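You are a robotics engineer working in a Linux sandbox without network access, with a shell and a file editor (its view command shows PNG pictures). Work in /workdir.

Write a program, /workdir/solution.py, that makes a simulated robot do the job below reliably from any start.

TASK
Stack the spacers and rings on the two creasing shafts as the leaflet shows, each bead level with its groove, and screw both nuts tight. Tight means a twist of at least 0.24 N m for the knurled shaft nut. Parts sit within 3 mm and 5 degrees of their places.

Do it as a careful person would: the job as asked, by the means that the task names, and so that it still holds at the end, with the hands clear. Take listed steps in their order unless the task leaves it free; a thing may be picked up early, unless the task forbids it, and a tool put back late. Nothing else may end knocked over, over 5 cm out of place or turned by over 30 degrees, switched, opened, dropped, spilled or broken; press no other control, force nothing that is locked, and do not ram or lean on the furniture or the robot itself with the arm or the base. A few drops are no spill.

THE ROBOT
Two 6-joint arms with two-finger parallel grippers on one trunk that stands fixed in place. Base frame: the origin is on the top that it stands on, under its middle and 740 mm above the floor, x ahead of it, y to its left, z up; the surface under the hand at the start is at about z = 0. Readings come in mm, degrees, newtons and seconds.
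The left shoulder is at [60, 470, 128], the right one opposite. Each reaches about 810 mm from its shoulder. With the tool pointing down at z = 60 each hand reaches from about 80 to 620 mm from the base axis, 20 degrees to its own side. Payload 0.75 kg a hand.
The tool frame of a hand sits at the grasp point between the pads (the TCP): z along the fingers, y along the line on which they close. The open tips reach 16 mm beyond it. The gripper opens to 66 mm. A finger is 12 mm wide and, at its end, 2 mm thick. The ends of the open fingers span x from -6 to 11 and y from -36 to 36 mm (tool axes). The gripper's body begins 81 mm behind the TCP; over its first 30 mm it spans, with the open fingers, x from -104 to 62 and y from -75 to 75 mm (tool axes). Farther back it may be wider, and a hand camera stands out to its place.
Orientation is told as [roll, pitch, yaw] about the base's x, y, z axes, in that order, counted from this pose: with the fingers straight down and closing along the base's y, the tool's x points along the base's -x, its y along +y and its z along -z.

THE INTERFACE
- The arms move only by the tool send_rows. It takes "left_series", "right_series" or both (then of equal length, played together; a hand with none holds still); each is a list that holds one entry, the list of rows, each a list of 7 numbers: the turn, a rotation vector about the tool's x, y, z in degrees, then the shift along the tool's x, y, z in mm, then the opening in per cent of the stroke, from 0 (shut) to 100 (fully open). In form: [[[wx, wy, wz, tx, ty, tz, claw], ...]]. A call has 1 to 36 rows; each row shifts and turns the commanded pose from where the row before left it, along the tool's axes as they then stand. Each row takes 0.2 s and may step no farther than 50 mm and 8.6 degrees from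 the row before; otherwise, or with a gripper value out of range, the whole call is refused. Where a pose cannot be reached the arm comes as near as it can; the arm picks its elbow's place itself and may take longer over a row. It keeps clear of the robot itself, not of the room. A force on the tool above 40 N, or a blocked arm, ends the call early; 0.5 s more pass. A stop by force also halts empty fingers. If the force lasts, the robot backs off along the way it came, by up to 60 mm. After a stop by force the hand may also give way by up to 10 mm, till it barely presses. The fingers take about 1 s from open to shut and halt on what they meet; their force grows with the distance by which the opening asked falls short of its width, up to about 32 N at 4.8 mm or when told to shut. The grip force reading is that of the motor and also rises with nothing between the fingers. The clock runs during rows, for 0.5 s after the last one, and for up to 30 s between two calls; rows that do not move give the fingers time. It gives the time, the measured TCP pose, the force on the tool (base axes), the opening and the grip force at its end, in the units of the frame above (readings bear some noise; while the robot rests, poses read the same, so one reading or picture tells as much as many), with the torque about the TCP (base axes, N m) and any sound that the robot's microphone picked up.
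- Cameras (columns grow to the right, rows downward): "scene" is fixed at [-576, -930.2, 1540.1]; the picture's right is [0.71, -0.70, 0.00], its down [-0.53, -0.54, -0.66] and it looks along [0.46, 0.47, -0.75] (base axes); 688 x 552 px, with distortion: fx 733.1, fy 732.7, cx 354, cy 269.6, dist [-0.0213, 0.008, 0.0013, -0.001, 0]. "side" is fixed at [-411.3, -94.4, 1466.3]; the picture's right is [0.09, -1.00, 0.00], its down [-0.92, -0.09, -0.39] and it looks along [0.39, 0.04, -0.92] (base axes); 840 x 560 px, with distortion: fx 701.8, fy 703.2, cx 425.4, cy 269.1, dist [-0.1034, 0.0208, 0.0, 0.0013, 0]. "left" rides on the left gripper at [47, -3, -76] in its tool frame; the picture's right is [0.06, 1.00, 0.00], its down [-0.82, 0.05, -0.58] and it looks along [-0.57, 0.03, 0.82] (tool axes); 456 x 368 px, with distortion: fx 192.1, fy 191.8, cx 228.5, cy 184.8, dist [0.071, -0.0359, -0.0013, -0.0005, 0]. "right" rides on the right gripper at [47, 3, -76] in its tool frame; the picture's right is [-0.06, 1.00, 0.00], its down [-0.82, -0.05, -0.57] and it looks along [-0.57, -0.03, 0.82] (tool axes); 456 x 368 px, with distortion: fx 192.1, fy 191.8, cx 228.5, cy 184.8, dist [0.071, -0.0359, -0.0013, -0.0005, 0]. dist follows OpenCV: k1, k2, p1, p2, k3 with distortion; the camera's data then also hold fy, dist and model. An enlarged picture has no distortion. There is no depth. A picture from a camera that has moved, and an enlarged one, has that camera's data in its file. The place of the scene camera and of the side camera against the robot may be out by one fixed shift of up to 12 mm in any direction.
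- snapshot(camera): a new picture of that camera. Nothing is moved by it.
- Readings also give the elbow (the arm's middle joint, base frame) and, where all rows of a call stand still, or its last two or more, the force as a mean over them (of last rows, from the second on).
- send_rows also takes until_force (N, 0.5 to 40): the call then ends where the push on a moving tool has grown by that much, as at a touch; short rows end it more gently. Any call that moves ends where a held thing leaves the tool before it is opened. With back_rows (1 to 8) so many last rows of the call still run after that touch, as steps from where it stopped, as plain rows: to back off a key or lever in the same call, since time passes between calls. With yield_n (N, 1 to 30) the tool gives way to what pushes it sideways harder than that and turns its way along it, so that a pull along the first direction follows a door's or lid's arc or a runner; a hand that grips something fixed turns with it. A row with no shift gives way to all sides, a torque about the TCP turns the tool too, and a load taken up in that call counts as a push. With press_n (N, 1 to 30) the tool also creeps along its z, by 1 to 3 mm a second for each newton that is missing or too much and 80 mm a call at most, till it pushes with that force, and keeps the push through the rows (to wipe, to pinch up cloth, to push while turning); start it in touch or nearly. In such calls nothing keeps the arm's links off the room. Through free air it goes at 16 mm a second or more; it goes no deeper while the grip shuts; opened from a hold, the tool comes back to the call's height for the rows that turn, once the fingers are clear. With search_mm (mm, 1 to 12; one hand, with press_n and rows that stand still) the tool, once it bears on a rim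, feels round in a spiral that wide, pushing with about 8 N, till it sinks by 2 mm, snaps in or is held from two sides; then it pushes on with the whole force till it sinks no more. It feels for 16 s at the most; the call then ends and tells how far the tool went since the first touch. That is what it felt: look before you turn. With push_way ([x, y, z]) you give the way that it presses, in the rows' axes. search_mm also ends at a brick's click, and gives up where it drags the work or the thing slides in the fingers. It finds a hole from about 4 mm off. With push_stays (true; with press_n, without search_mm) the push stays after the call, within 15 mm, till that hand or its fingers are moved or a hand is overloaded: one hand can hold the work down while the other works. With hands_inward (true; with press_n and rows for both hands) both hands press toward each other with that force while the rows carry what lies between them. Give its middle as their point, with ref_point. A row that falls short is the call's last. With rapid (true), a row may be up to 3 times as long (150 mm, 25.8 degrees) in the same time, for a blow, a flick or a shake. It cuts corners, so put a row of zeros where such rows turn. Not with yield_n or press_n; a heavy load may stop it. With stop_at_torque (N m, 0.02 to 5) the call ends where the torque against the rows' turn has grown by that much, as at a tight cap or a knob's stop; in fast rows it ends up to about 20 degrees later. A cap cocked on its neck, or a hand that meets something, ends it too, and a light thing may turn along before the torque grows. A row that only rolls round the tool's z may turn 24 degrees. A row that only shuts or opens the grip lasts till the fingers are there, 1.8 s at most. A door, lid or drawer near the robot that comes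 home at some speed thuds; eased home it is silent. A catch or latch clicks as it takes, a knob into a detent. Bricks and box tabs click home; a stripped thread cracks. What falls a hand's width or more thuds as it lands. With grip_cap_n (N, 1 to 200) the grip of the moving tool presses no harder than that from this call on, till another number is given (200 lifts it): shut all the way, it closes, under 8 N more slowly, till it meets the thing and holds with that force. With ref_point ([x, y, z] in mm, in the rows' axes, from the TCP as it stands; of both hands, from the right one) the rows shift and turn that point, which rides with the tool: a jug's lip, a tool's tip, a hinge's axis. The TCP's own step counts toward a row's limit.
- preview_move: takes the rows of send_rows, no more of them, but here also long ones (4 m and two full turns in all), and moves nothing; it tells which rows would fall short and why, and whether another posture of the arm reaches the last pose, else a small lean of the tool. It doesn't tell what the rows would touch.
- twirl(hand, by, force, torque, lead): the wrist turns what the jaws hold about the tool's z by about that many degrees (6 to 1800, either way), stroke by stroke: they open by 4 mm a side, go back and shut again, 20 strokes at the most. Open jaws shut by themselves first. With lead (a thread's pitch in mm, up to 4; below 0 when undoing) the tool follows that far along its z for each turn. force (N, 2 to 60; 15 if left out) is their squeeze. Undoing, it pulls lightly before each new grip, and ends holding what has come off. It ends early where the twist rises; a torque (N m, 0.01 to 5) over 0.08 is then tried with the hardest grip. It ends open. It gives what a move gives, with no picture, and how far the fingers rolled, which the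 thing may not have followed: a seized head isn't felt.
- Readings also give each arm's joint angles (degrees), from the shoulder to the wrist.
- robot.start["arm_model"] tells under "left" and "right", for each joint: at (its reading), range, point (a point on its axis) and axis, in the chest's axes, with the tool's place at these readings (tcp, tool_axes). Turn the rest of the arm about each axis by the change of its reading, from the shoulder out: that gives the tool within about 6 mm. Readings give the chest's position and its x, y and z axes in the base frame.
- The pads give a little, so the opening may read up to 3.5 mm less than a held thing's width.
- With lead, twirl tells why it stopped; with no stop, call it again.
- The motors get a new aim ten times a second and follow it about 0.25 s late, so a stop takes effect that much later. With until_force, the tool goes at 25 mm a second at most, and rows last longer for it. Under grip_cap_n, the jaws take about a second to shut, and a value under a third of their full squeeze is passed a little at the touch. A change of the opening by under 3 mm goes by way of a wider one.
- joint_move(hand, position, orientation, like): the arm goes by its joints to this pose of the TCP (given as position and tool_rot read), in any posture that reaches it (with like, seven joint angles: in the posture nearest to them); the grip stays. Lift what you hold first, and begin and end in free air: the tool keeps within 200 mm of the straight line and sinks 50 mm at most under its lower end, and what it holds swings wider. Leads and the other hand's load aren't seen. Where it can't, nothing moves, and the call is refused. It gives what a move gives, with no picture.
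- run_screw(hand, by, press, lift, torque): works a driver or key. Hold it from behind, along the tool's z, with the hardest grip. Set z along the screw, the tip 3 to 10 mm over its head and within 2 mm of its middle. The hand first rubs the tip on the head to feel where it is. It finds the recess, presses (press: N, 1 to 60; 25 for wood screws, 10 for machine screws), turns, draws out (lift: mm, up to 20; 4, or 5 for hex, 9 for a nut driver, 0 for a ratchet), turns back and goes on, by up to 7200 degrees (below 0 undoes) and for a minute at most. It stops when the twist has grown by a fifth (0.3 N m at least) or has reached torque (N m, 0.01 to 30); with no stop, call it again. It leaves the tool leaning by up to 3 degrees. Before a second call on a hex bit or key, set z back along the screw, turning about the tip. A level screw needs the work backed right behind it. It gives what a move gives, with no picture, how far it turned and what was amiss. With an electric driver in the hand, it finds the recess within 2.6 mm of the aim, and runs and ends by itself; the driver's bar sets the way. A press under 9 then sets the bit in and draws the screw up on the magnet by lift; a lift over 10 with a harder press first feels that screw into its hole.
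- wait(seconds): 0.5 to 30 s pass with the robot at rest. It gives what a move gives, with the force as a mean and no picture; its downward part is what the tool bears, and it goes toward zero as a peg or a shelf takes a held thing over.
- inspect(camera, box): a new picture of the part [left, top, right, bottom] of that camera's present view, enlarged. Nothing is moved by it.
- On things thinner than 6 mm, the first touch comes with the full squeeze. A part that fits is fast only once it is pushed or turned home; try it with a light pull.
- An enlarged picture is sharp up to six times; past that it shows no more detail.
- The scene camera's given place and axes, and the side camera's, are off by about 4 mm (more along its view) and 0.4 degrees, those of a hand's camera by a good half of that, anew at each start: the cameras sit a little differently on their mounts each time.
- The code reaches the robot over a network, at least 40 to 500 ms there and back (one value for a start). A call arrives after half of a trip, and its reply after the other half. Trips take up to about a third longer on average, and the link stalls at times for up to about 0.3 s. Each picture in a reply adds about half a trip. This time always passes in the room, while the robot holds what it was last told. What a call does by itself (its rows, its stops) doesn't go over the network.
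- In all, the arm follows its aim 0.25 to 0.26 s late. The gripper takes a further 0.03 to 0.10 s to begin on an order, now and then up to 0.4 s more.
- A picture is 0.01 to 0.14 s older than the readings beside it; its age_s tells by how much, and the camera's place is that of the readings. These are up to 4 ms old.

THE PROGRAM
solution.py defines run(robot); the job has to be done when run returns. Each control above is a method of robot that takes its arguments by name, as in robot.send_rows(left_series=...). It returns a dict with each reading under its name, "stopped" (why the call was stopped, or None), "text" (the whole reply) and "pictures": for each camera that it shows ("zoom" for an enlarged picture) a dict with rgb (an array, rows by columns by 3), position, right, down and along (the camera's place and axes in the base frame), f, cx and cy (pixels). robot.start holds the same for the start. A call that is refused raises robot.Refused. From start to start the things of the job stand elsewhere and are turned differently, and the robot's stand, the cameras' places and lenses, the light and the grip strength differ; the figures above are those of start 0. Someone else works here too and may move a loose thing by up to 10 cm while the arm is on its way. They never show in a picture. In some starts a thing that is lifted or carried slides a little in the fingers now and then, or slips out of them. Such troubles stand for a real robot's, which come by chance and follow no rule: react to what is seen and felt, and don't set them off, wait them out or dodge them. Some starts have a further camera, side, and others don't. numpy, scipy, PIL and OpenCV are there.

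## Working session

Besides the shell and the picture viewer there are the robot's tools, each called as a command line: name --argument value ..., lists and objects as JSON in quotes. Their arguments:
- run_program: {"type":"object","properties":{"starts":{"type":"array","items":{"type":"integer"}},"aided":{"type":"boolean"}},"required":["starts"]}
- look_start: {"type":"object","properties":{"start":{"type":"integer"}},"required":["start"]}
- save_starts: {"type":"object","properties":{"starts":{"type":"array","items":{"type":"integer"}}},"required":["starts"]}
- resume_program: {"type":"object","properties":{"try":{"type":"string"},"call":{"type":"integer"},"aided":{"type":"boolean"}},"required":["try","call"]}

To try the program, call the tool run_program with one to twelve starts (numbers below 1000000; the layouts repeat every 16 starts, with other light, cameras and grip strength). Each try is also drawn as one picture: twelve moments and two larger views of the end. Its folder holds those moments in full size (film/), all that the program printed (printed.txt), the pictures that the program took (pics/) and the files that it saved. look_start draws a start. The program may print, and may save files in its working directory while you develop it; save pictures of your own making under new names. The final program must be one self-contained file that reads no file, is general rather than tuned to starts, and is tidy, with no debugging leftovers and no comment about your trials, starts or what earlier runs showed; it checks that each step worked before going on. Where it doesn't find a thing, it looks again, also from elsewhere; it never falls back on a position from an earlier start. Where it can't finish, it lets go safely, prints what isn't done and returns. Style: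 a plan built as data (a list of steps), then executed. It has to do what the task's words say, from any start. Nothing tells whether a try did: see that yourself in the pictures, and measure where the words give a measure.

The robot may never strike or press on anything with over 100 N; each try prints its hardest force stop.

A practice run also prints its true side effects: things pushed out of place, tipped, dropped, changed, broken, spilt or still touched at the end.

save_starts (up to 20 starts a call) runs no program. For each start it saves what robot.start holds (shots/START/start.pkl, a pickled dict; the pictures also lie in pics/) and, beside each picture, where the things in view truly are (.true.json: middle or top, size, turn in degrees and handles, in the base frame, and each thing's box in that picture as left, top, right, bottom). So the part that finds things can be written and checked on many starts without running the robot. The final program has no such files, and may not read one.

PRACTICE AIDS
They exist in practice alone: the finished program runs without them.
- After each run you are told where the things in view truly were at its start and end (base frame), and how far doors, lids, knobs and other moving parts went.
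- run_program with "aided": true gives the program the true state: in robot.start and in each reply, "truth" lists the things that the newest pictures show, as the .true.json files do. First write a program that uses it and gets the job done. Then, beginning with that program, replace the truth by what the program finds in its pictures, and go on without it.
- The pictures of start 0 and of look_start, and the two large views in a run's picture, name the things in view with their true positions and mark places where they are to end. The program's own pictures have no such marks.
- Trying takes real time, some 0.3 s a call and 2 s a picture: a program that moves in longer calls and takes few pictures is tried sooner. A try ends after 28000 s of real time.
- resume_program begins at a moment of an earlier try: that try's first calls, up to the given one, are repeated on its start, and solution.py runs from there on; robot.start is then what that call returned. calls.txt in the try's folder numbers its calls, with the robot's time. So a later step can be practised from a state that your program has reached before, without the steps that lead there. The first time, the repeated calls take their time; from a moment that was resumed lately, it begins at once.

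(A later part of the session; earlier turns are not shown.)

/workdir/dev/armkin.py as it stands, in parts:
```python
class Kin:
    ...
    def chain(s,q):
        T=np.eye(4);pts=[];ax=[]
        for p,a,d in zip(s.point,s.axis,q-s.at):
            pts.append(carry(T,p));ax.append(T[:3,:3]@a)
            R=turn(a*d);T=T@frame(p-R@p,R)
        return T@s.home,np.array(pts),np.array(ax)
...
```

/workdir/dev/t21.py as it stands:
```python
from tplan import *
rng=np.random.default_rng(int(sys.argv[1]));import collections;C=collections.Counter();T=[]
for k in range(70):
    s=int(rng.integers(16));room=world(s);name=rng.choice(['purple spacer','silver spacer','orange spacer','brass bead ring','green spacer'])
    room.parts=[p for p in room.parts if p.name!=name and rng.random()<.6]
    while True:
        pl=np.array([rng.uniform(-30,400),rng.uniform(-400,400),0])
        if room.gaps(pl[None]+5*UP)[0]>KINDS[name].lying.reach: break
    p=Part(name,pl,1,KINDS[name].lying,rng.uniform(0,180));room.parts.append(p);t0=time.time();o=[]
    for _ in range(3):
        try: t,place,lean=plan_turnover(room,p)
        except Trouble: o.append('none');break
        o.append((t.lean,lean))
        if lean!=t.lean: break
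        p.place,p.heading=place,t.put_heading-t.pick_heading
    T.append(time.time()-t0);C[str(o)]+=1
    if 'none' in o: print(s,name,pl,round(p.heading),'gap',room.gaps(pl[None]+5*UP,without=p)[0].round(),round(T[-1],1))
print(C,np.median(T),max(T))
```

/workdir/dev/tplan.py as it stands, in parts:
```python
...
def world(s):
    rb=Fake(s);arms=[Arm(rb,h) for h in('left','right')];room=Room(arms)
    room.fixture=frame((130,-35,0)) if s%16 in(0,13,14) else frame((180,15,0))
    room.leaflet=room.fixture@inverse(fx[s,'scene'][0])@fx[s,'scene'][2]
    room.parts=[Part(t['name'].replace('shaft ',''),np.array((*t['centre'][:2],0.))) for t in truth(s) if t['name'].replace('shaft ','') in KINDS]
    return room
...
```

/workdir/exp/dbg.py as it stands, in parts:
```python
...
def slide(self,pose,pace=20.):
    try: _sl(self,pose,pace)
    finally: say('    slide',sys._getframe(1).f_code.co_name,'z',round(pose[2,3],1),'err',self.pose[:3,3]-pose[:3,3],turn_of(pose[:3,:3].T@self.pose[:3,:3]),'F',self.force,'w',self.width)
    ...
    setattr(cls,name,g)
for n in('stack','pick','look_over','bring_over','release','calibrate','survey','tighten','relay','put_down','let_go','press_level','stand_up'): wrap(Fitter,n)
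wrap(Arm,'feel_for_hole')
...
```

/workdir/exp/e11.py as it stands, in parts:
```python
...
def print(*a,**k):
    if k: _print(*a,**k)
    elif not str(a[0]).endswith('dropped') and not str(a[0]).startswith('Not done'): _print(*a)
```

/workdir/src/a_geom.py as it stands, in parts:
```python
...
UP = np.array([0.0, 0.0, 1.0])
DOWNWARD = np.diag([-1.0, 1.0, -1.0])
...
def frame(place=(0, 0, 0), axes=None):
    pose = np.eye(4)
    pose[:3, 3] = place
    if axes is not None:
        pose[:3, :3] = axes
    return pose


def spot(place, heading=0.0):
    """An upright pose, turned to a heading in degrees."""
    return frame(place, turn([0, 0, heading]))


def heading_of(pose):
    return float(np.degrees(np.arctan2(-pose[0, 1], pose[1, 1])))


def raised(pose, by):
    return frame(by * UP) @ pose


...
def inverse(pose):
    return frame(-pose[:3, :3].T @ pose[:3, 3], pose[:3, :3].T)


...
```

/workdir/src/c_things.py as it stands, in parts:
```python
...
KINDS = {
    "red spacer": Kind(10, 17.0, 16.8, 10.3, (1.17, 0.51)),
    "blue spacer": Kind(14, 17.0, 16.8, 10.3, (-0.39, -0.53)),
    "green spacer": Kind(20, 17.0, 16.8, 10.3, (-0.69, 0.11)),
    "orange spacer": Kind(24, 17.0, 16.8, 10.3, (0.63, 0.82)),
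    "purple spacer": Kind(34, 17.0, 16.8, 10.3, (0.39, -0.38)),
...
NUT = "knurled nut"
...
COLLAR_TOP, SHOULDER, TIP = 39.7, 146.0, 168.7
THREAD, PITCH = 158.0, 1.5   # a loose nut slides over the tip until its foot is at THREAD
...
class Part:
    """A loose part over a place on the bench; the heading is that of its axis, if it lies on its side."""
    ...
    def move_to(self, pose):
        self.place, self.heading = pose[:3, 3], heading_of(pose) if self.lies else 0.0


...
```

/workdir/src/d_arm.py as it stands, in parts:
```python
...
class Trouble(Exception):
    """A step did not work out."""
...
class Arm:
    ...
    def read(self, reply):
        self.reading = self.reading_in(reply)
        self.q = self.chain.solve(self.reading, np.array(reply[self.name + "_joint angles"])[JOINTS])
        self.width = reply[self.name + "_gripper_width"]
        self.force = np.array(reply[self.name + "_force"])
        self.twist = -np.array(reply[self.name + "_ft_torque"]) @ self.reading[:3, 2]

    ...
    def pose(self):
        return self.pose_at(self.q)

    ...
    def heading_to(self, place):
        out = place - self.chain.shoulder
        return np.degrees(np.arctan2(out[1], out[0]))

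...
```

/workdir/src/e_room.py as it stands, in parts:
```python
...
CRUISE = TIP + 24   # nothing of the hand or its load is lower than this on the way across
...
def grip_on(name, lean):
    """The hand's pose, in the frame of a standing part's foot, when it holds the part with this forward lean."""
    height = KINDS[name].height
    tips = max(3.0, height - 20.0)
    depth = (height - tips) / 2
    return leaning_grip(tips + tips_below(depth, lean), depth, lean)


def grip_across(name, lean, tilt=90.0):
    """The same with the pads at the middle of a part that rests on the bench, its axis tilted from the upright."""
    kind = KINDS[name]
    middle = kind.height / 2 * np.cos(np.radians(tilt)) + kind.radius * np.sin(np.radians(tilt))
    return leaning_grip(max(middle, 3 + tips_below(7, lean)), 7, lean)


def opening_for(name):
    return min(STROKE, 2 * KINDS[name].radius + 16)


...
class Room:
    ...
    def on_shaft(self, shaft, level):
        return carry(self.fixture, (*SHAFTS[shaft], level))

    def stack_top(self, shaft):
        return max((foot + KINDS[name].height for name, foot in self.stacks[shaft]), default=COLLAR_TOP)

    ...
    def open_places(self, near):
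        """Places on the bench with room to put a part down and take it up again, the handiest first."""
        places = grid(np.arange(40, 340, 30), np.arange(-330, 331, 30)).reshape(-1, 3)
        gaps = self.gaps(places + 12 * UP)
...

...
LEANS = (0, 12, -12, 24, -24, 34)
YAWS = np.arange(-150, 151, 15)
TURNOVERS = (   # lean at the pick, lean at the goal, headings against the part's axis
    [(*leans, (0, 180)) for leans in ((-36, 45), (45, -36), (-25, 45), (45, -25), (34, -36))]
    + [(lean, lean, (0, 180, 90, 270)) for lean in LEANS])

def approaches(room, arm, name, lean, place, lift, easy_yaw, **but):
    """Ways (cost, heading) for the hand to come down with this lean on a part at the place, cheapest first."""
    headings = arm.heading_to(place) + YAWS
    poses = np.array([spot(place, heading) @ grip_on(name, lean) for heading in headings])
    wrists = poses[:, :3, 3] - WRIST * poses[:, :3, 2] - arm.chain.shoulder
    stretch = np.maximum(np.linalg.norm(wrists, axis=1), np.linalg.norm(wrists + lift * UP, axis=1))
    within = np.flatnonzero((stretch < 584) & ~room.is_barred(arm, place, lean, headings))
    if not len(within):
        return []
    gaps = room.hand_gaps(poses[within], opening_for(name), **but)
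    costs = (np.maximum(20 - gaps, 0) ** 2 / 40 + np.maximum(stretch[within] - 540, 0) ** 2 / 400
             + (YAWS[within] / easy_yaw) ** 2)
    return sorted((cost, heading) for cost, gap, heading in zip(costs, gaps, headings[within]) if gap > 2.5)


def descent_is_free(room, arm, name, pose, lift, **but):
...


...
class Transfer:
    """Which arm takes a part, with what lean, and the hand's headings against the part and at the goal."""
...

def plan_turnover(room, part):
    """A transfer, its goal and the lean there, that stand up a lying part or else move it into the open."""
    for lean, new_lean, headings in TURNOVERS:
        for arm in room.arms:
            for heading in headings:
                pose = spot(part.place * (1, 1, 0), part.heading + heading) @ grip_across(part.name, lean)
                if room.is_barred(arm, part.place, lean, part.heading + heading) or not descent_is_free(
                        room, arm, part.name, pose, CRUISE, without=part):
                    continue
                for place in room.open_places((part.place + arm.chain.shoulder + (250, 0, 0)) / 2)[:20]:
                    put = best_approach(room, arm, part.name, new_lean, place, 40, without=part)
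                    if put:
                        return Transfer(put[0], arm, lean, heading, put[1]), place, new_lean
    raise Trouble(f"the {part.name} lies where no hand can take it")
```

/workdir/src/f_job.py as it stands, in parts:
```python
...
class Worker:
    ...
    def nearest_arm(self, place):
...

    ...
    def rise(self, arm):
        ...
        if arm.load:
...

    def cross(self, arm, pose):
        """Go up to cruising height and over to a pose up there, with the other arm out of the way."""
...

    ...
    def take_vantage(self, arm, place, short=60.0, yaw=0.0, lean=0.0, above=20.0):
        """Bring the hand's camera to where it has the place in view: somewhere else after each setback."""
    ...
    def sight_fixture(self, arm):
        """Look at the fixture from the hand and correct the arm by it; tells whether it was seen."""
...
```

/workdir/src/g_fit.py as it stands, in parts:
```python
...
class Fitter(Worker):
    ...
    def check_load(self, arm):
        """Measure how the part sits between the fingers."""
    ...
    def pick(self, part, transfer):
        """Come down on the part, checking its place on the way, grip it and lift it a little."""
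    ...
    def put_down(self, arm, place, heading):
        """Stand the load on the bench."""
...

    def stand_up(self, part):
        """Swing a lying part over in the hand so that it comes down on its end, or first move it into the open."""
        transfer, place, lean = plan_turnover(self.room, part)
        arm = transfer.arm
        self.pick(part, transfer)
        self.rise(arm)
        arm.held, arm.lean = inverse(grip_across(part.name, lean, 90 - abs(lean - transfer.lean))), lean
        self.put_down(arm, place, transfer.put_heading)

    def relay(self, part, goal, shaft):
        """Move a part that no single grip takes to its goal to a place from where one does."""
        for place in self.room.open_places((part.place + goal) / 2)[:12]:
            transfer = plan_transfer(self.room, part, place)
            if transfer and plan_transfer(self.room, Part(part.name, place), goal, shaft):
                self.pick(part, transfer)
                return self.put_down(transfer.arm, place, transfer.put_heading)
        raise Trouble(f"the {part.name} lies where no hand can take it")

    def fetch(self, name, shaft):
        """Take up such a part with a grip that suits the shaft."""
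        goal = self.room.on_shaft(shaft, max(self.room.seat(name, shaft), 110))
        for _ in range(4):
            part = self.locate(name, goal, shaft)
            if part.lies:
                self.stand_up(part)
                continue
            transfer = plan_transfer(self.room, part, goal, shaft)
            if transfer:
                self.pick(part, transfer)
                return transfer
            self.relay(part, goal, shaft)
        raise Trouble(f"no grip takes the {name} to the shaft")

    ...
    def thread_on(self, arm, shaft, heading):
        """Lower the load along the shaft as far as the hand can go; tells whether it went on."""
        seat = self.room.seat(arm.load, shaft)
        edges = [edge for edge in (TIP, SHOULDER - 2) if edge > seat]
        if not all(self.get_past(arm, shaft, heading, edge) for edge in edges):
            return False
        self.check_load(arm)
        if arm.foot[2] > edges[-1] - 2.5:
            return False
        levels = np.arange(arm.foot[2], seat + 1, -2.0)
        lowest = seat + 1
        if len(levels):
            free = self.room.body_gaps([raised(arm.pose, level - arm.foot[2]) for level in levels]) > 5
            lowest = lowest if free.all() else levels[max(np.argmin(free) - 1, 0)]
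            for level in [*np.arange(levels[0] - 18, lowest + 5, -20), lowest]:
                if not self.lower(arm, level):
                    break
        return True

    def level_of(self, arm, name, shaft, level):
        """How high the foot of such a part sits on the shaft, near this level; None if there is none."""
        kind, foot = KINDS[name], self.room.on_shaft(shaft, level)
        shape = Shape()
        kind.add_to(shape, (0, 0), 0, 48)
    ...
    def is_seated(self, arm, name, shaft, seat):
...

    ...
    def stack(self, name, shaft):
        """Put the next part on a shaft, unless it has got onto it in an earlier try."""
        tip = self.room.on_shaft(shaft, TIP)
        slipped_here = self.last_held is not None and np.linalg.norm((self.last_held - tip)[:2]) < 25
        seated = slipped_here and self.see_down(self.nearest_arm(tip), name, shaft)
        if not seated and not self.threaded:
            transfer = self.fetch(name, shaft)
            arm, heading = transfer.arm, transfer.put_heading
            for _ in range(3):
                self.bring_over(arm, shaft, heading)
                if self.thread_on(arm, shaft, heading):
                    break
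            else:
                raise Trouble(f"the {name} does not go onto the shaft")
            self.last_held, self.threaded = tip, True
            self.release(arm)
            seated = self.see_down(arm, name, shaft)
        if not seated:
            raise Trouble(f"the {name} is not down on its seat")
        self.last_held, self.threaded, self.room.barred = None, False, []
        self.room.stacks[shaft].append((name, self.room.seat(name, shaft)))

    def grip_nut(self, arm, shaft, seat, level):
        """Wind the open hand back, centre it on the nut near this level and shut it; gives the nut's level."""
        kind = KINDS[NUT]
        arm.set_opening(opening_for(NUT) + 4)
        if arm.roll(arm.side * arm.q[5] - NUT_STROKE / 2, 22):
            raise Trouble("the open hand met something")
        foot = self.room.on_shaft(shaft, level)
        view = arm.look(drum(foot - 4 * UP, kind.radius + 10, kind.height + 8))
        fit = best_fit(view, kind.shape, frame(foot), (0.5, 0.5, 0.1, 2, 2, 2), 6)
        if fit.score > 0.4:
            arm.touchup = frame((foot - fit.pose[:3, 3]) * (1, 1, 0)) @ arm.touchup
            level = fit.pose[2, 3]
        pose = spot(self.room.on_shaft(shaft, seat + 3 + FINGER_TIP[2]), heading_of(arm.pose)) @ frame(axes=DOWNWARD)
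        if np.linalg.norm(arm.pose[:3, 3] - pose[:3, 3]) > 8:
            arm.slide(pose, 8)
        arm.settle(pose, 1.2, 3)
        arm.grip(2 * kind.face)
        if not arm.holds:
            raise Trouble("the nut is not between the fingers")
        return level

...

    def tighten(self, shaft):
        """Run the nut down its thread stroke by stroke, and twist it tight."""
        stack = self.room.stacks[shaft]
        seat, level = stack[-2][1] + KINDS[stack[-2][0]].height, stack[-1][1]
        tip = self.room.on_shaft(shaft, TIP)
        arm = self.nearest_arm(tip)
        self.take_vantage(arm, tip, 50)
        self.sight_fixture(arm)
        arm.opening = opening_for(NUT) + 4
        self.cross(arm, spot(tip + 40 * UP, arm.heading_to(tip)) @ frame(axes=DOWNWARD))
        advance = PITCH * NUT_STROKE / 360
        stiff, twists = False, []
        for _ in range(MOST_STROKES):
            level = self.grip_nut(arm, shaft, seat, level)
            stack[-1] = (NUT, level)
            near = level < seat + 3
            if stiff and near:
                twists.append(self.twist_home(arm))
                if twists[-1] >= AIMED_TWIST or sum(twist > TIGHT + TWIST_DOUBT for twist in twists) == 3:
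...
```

```bash
cd /workdir; python3 - <<'E'
p='src/c_things.py';s=open(p).read()
s=s.replace('''        self.place, self.heading = pose[:3, 3], heading_of(pose) if self.lies else 0.0
''','''        self.place, self.heading = pose[:3, 3], heading_of(pose) if self.lies else self.heading
''')
open(p,'w').write(s)

p='src/e_room.py';s=open(p).read()
old=s[s.index("TURNOVERS = ("):s.index("\n\n\ndef approaches")]
new='''TIPPINGS = (   # for a lying part: lean at the pick, lean at the goal, headings against its axis
    [(*leans, (0, 180)) for leans in ((-36, 46), (46, -36), (-25, 46), (46, -25), (34, -36))]
    + [(lean, lean, (0, 180, 90, 270)) for lean in LEANS])'''
s=s.replace(old,new).replace("in TURNOVERS:","in TIPPINGS:").replace("def plan_turnover(","def plan_tipping(")
s+='''def plan_turnover(room, arm, name):
    """An open place and a heading at which the arm can come down upright and with both leans of a full tipping."""
    for place in room.open_places(arm.chain.shoulder * (1, 0.55, 0) + (120, 0, 0)):
        for heading in arm.heading_to(place) + np.array(sorted(YAWS, key=abs)[:13]):
            grips = [spot(place, heading) @ grip_on(name, lean) for lean in (*TIPPINGS[0][:2], 0)]
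            if all(descent_is_free(room, arm, name, grip, CRUISE) for grip in grips):
                return place, heading
    raise Trouble(f"there is no room to turn the {name} over")


'''
open(p,'w').write(s)

p='src/g_fit.py';s=open(p).read()
old=s[s.index("    def stand_up("):s.index("    def relay(")]
new='''    def tip(self, part, transfer, place, lean):
        """Take a part and set it down at the place with another lean, which tips it from side to end or back."""
        arm, swung = transfer.arm, abs(lean - transfer.lean)
        self.pick(part, transfer)
        self.rise(arm)
        arm.held, arm.lean = inverse(grip_across(part.name, lean, 90 - swung if part.lies else swung)), lean
        self.put_down(arm, place, transfer.put_heading)

    def turn_over(self, arm):
        """Set the load down and tip it twice the same way, so that it stands on its other end."""
        name, (lean, new_lean, _) = arm.load, TIPPINGS[0]
        place, heading = plan_turnover(self.room, arm, name)
        self.put_down(arm, place, heading)
        for form in (KINDS[name].standing, KINDS[name].lying):
            self.room.parts[-1] = part = Part(name, place, form=form, heading=heading)
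            self.tip(part, Transfer(0, arm, lean, 0, heading), place, new_lean)

'''
s=s.replace(old,new)
s=s.replace("                self.stand_up(part)\n","                self.tip(part, *plan_tipping(self.room, part))\n")
s=s.replace('''                return True
            arm = self.nearest_arm(self.room.on_shaft(shaft, 0))
''','''                return True
            if name == NUT and self.is_seated(arm, name, shaft, self.room.stack_top(shaft)):
                self.turn_over(self.take_off_nut(shaft))
                raise Trouble("the nut slid over the thread, so it was taken off and turned over")
            arm = self.nearest_arm(self.room.on_shaft(shaft, 0))
''')
s=s.replace('''    def grip_nut(self''','''    def reach_for_nut(self, shaft):
        """Bring the nearer hand upright over the shaft; gives its arm."""
        tip = self.room.on_shaft(shaft, TIP)
        arm = self.nearest_arm(tip)
        self.take_vantage(arm, tip, 50)
        self.sight_fixture(arm)
        arm.opening = opening_for(NUT) + 4
        self.cross(arm, spot(tip + 40 * UP, arm.heading_to(tip)) @ frame(axes=DOWNWARD))
        return arm

    def take_off_nut(self, shaft):
        """Lift off a nut that lies loose on the stack; gives the arm that holds it."""
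        arm, level = self.reach_for_nut(shaft), self.room.stack_top(shaft)
        self.grip_nut(arm, shaft, level, level)
        arm.load, arm.lean = NUT, 0
        arm.held = inverse(arm.pose) @ spot(self.room.on_shaft(shaft, level), heading_of(arm.pose))
        self.last_held, self.threaded = None, False
        arm.slide(raised(arm.pose, TIP + 8 - level), 3)
        self.check_load(arm)
        return arm

    def grip_nut(self''')
old=s[s.index('''        tip = self.room.on_shaft(shaft, TIP)
        arm = self.nearest_arm(tip)
        self.take_vantage(arm, tip, 50)''',s.index("def tighten")):s.index("        advance = PITCH")]
s=s[:s.index("def tighten")]+s[s.index("def tighten"):].replace(old,"        arm = self.reach_for_nut(shaft)\n")
open(p,'w').write(s)
p='exp/dbg.py';s=open(p).read()
s=s.replace("'stand_up'):","'tip','turn_over','take_off_nut'):");open(p,'w').write(s)
E
sed -i 's/plan_turnover/plan_tipping/' dev/t21.py
cd dev; cat > t26.py <<'E'
from tplan import *
for s in range(16):
    room=world(s);room.parts=[p for p in room.parts if p.name==NUT];o=[]
    for a in room.arms:
        t=time.time();pl,h=plan_turnover(room,a,NUT);o.append((pl[:2].tolist(),round(h-a.heading_to(pl)),round(time.time()-t,1)))
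    print(s,o,end='; ')
E
python3 t26.py; grep -n "^ *[0-9]* stack\|tighten" ../runs/024_start11/trace.txt | tail -5
```

```text
0 [([190.0, 240.0], -45, 0.6), ([190.0, -270.0], -75, 0.7)]; 1 [([190.0, 270.0], -45, 0.6), ([190.0, -270.0], -45, 0.6)]; 2 [([190.0, 270.0], -45, 0.6), ([190.0, -270.0], -45, 0.6)]; 3 [([190.0, 270.0], -45, 0.7), ([190.0, -270.0], -45, 0.6)]; 4 [([190.0, 270.0], -45, 0.7), ([190.0, -270.0], 45, 0.5)]; 5 [([130.0, 270.0], -75, 2.3), ([190.0, -270.0], -45, 0.6)]; 6 [([190.0, 270.0], -45, 0.7), ([190.0, -270.0], -45, 0.5)]; 7 [([190.0, 240.0], 45, 0.5), ([160.0, -270.0], -45, 0.7)]; 8 [([190.0, 270.0], -45, 0.6), ([250.0, -240.0], 30, 0.3)]; 9 [([220.0, 270.0], -45, 0.3), ([220.0, -270.0], -45, 0.5)]; 10 [([190.0, 270.0], -45, 0.4), ([190.0, -270.0], -45, 0.5)]; 11 [([160.0, 270.0], -45, 0.6), ([190.0, -270.0], -45, 0.5)]; 12 [([190.0, 270.0], -45, 0.5), ([190.0, -270.0], 45, 0.5)]; 13 [([190.0, 270.0], -45, 0.4), ([190.0, -270.0], -75, 0.4)]; 14 [([190.0, 270.0], -45, 0.5), ([190.0, -270.0], -45, 0.5)]; 15 [([190.0, 240.0], 45, 0.4), ([190.0, -270.0], 45, 0.4)]; 354: 399 stack green spacer groove
388: 436 stack knurled nut bead
422: 473 tighten bead
471: 542 stack knurled nut groove
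500: 574 tighten groove
```

```bash
cd /workdir && ls && cat build.sh && wc -l src/*.py
```

```text
__pycache__
build.sh
dev
exp
pics
runs
shots
solution.py
src
src_ctx4
start0
#!/bin/bash
# usage: build.sh [main file]
cd /workdir; cat src/[a-y]_*.py ${1:-src/z_main.py} > solution.py; python3 -m py_compile solution.py && wc -l solution.py
   90 src/a_geom.py
  279 src/b_vision.py
  237 src/c_things.py
  290 src/d_arm.py
  258 src/e_room.py
  206 src/f_job.py
  388 src/g_fit.py
   50 src/z_main.py
 1798 total
```

```bash
cd /workdir && cat src/a_geom.py src/z_main.py exp/dbg.py
```

```text
import cv2
import numpy as np
from scipy import ndimage, optimize

# ---------------------------------------------------------------- rigid motions

UP = np.array([0.0, 0.0, 1.0])
DOWNWARD = np.diag([-1.0, 1.0, -1.0])


def unit(v):
    return v / np.linalg.norm(v, axis=-1, keepdims=True)


def turn(vector):
    """Rotation matrix of a rotation vector in degrees."""
    return cv2.Rodrigues(np.radians(np.asarray(vector, float)))[0]


def turn_of(matrix):
    """Rotation vector, in degrees, of a rotation matrix."""
    return np.degrees(cv2.Rodrigues(np.ascontiguousarray(matrix))[0].ravel())


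def squared_up(axes):
    u, _, vt = np.linalg.svd(axes)
    return u @ vt


def frame(place=(0, 0, 0), axes=None):
    pose = np.eye(4)
    pose[:3, 3] = place
    if axes is not None:
        pose[:3, :3] = axes
    return pose


def spot(place, heading=0.0):
    """An upright pose, turned to a heading in degrees."""
    return frame(place, turn([0, 0, heading]))


def heading_of(pose):
    return float(np.degrees(np.arctan2(-pose[0, 1], pose[1, 1])))


def raised(pose, by):
    return frame(by * UP) @ pose


def nudge(step):
    """Pose of a step given as three turns in degrees and three shifts."""
    return frame(step[3:], turn(step[:3]))


def step_of(pose):
    return np.r_[turn_of(pose[:3, :3]), pose[:3, 3]]


def inverse(pose):
    return frame(-pose[:3, :3].T @ pose[:3, 3], pose[:3, :3].T)


def carry(pose, points):
    return np.asarray(points, float) @ pose[:3, :3].T + pose[:3, 3]


def from_angles(roll, pitch, yaw):
    return turn([0, 0, yaw]) @ turn([0, pitch, 0]) @ turn([roll, 0, 0]) @ DOWNWARD


def swing(a, b):
    """The shortest rotation that takes direction a to direction b."""
    axis = np.cross(a, b)
    size = np.linalg.norm(axis)
    if size < 1e-9:
        return np.eye(3)
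    return turn(axis / size * np.degrees(np.arctan2(size, a @ b)))


def hoop(radius, count):
    """Points on a level circle round the origin."""
    a = (np.arange(count) + 0.5) * 2 * np.pi / count
    return radius * np.c_[np.cos(a), np.sin(a), 0 * a]


def drum(foot, radius, height):
    return np.vstack([hoop(radius, 16) + foot + level * UP for level in (0, height)])


# ---------------------------------------------------------------- the plan

LEAFLET = [
    {"bead": "blue spacer", "groove": "red spacer"},
    {"bead": "brass bead ring", "groove": "black groove ring"},
    {"bead": "silver spacer", "groove": "purple spacer"},
    {"bead": "brass bead ring", "groove": "black groove ring"},
    {"bead": "orange spacer", "groove": "green spacer"},
]
TRIES = 8


def make_plan():
    """The job as a list of steps: what is to be done in words, the method that does it, its arguments."""
    plan = [("find the fixture and the leaflet", Fitter.find_standing_things, ())]
    plan += [(f"calibrate the {name} arm", Fitter.calibrate, (name,)) for name in ("left", "right")]
    plan.append(("find the loose parts", Fitter.survey, ()))
    for layer in LEAFLET:
        plan += [(f"put the {name} on the {shaft} shaft", Fitter.stack, (name, shaft)) for shaft, name in layer.items()]
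    for shaft in SHAFTS:
        plan.append((f"put the nut on the {shaft} shaft", Fitter.stack, (NUT, shaft)))
        plan.append((f"screw the nut on the {shaft} shaft tight", Fitter.tighten, (shaft,)))
    return plan


def carry_out(robot, fitter, words, method, arguments=()):
    """Try a step, with the hands freed after each setback; tells whether it worked."""
    for setbacks in range(TRIES):
        fitter.setbacks = setbacks
        try:
            if setbacks:
                fitter.let_go()
            method(fitter, *arguments)
            return True
        except (Trouble, robot.Refused) as trouble:
            print(f"Setback in '{words}': {trouble}")
    return False


def run(robot):
    fitter, plan = Fitter(robot), make_plan()
    while plan and carry_out(robot, fitter, *plan[0]):
        plan.pop(0)
    if plan:
        carry_out(robot, fitter, "let go", Fitter.let_go)
    carry_out(robot, fitter, "stand back", Fitter.stand_back)
    for words, _, _ in plan:
        print("Not done:", words)
    if not plan:
        print("Both shafts are stacked and both nuts are tight.")


import time,pickle,os,sys,traceback
np.set_printoptions(precision=1,suppress=True,linewidth=200)
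LOG=[];TXT=open('trace.txt','w');T0=time.time()
def say(*a): print(f'{JOB.robot.n:4d}',*a,file=TXT,flush=True)
def keep(view,**k): LOG.append(dict(jpg=cv2.imencode('.png',view.rgb)[1],f=view.f,centre=view.centre,pose=view.pose.copy(),hidden=np.packbits(view.hidden),fixture=JOB.room.fixture,truth=JOB.robot.truth,**k))
_bf=best_fit
def best_fit(view,shape,expected,doubt,slack,variants=()):
    f=_bf(view,shape,expected,doubt,slack,variants);who=sys._getframe(1).f_code.co_name
    name=[n for n,k in KINDS.items() if k.shape is shape]+[n+'/' for n,k in KINDS.items() if k.lying.shape is shape]
    name=name[0] if name else sys._getframe(1).f_locals['name'] if who=='level_of' else {k:list(v) for k,v in JOB.room.stacks.items()}
    say(f'  #{len(LOG)}',who,name[:3] if isinstance(name,str) else '-',round(f.score,2),f.count,step_of(inverse(expected)@f.pose),'z',f.pose[2,3].round(1))
    keep(view,who=who,name=name,expected=expected,fit=f.pose,score=f.score)
    return f
_fp=find_parts
def find_parts(view,middle,half,doubt,fallen=()):
    P=_fp(view,middle,half,doubt,fallen)
    say(f'  #{len(LOG)} parts',[(p.name[:3]+('/%d'%p.heading if p.lies else ''),round(float(p.score),2),*p.place[:2].round().astype(int).tolist()) for p in P])
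    keep(view,who='parts',middle=middle,half=half,doubt=doubt,found=[(p.name+'/'*p.lies,spot(p.place,p.heading),p.score) for p in P])
    return P
_sl=Arm.slide
def slide(self,pose,pace=20.):
    try: _sl(self,pose,pace)
    finally: say('    slide',sys._getframe(1).f_code.co_name,'z',round(pose[2,3],1),'err',self.pose[:3,3]-pose[:3,3],turn_of(pose[:3,:3].T@self.pose[:3,:3]),'F',self.force,'w',self.width)
Arm.slide=slide
_ro=Arm.roll
def roll(self,by,pace,forward=0.,**k):
    r=_ro(self,by,pace,forward,**k);say('    roll',round(by,1),pace,'q5',self.q[5].round(1),'twist',round(self.twist,2),'tcp',self.pose[:3,3],'w',self.width,bool(r));return r
Arm.roll=roll
def wrap(cls,name):
    f=getattr(cls,name)
    def g(self,*a,**k):
        say(name,*[x.name if hasattr(x,'name') else (x.arm.name,x.lean,round(x.pick_heading),round(x.put_heading)) if isinstance(x,Transfer) else x for x in a])
        try: return f(self,*a,**k)
        except Trouble as t:
            if name in('stack','tighten','calibrate'): say('TROUBLE',t)
            raise
        finally:
            if name=='calibrate': say([(x.offsets,x.shift,step_of(x.remount)) for x in self.arms if x.name==a[0]])
            if name in('stack','tighten','survey'): STATES[self.robot.n]=state_of(self)
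    setattr(cls,name,g)
for n in('stack','pick','look_over','bring_over','release','calibrate','survey','tighten','relay','put_down','let_go','press_level','tip','turn_over','take_off_nut'): wrap(Fitter,n)
wrap(Arm,'feel_for_hole')
STATES={}
def dump():
    pickle.dump(LOG,open('log.pkl','wb'));pickle.dump((JOB.robot.start,STATES),open('state.pkl','wb'))
def state_of(J):
    return pickle.dumps(dict(arms=[{k:v for k,v in vars(a).items() if k not in('robot','chain','lens')} for a in J.arms],fixture=J.room.fixture,leaflet=J.room.leaflet,stacks=J.room.stacks,anchors=[c.anchor for c in J.cameras],parts=[(p.name,frame(p.place),p.score) for p in J.room.parts]))

class Spy:
    def __init__(s,r): s.r=r;s.start=r.start;s.Refused=r.Refused;s.truth=None;s.n=0;s.press=''
    def __getattr__(s,n):
        f=getattr(s.r,n)
        def g(**k):
            x=f(**k);s.n+=1
            if x.get('truth'): s.truth=x['truth']
            if n not in('inspect','preview_move'):
                L=[l for l in x['text'].split('\n') if not l.startswith(('left_','right_','chest','time_s','left joints','right joints','stops so far','hardest press'))]
                if L: say('    TEXT',x['time_s'],' | '.join(L)[:300])
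            return x
        return g
_init=Fitter.__init__
def init(self,robot):
    global JOB
    JOB=self;self.robot=robot if isinstance(robot,Spy) else Spy(robot);_init(self,self.robot)
Fitter.__init__=init
def resumed(robot,run,call):
    start,states=pickle.load(open(f'/workdir/runs/{run}/state.pkl','rb'));S=pickle.loads(states[call])
    sp=Spy(robot);sp.start=start;sp.n=call;J=Fitter(sp)
    for a,d in zip(J.arms,S['arms']): vars(a).update(d);a.read(robot.start);a.aim=a.q+SAG
    J.room.fixture,J.room.leaflet,J.room.stacks=S['fixture'],S['leaflet'],S['stacks']
    for c,x in zip(J.cameras,S['anchors']): c.anchor=x
    J.room.parts=[Part(p[0],p[1][:3,3],p[2]) for p in S['parts']]
    return J
_run=run
def run(robot):
    try: _run(robot)
    except Exception: print(traceback.format_exc()[-500:])
    dump()
```

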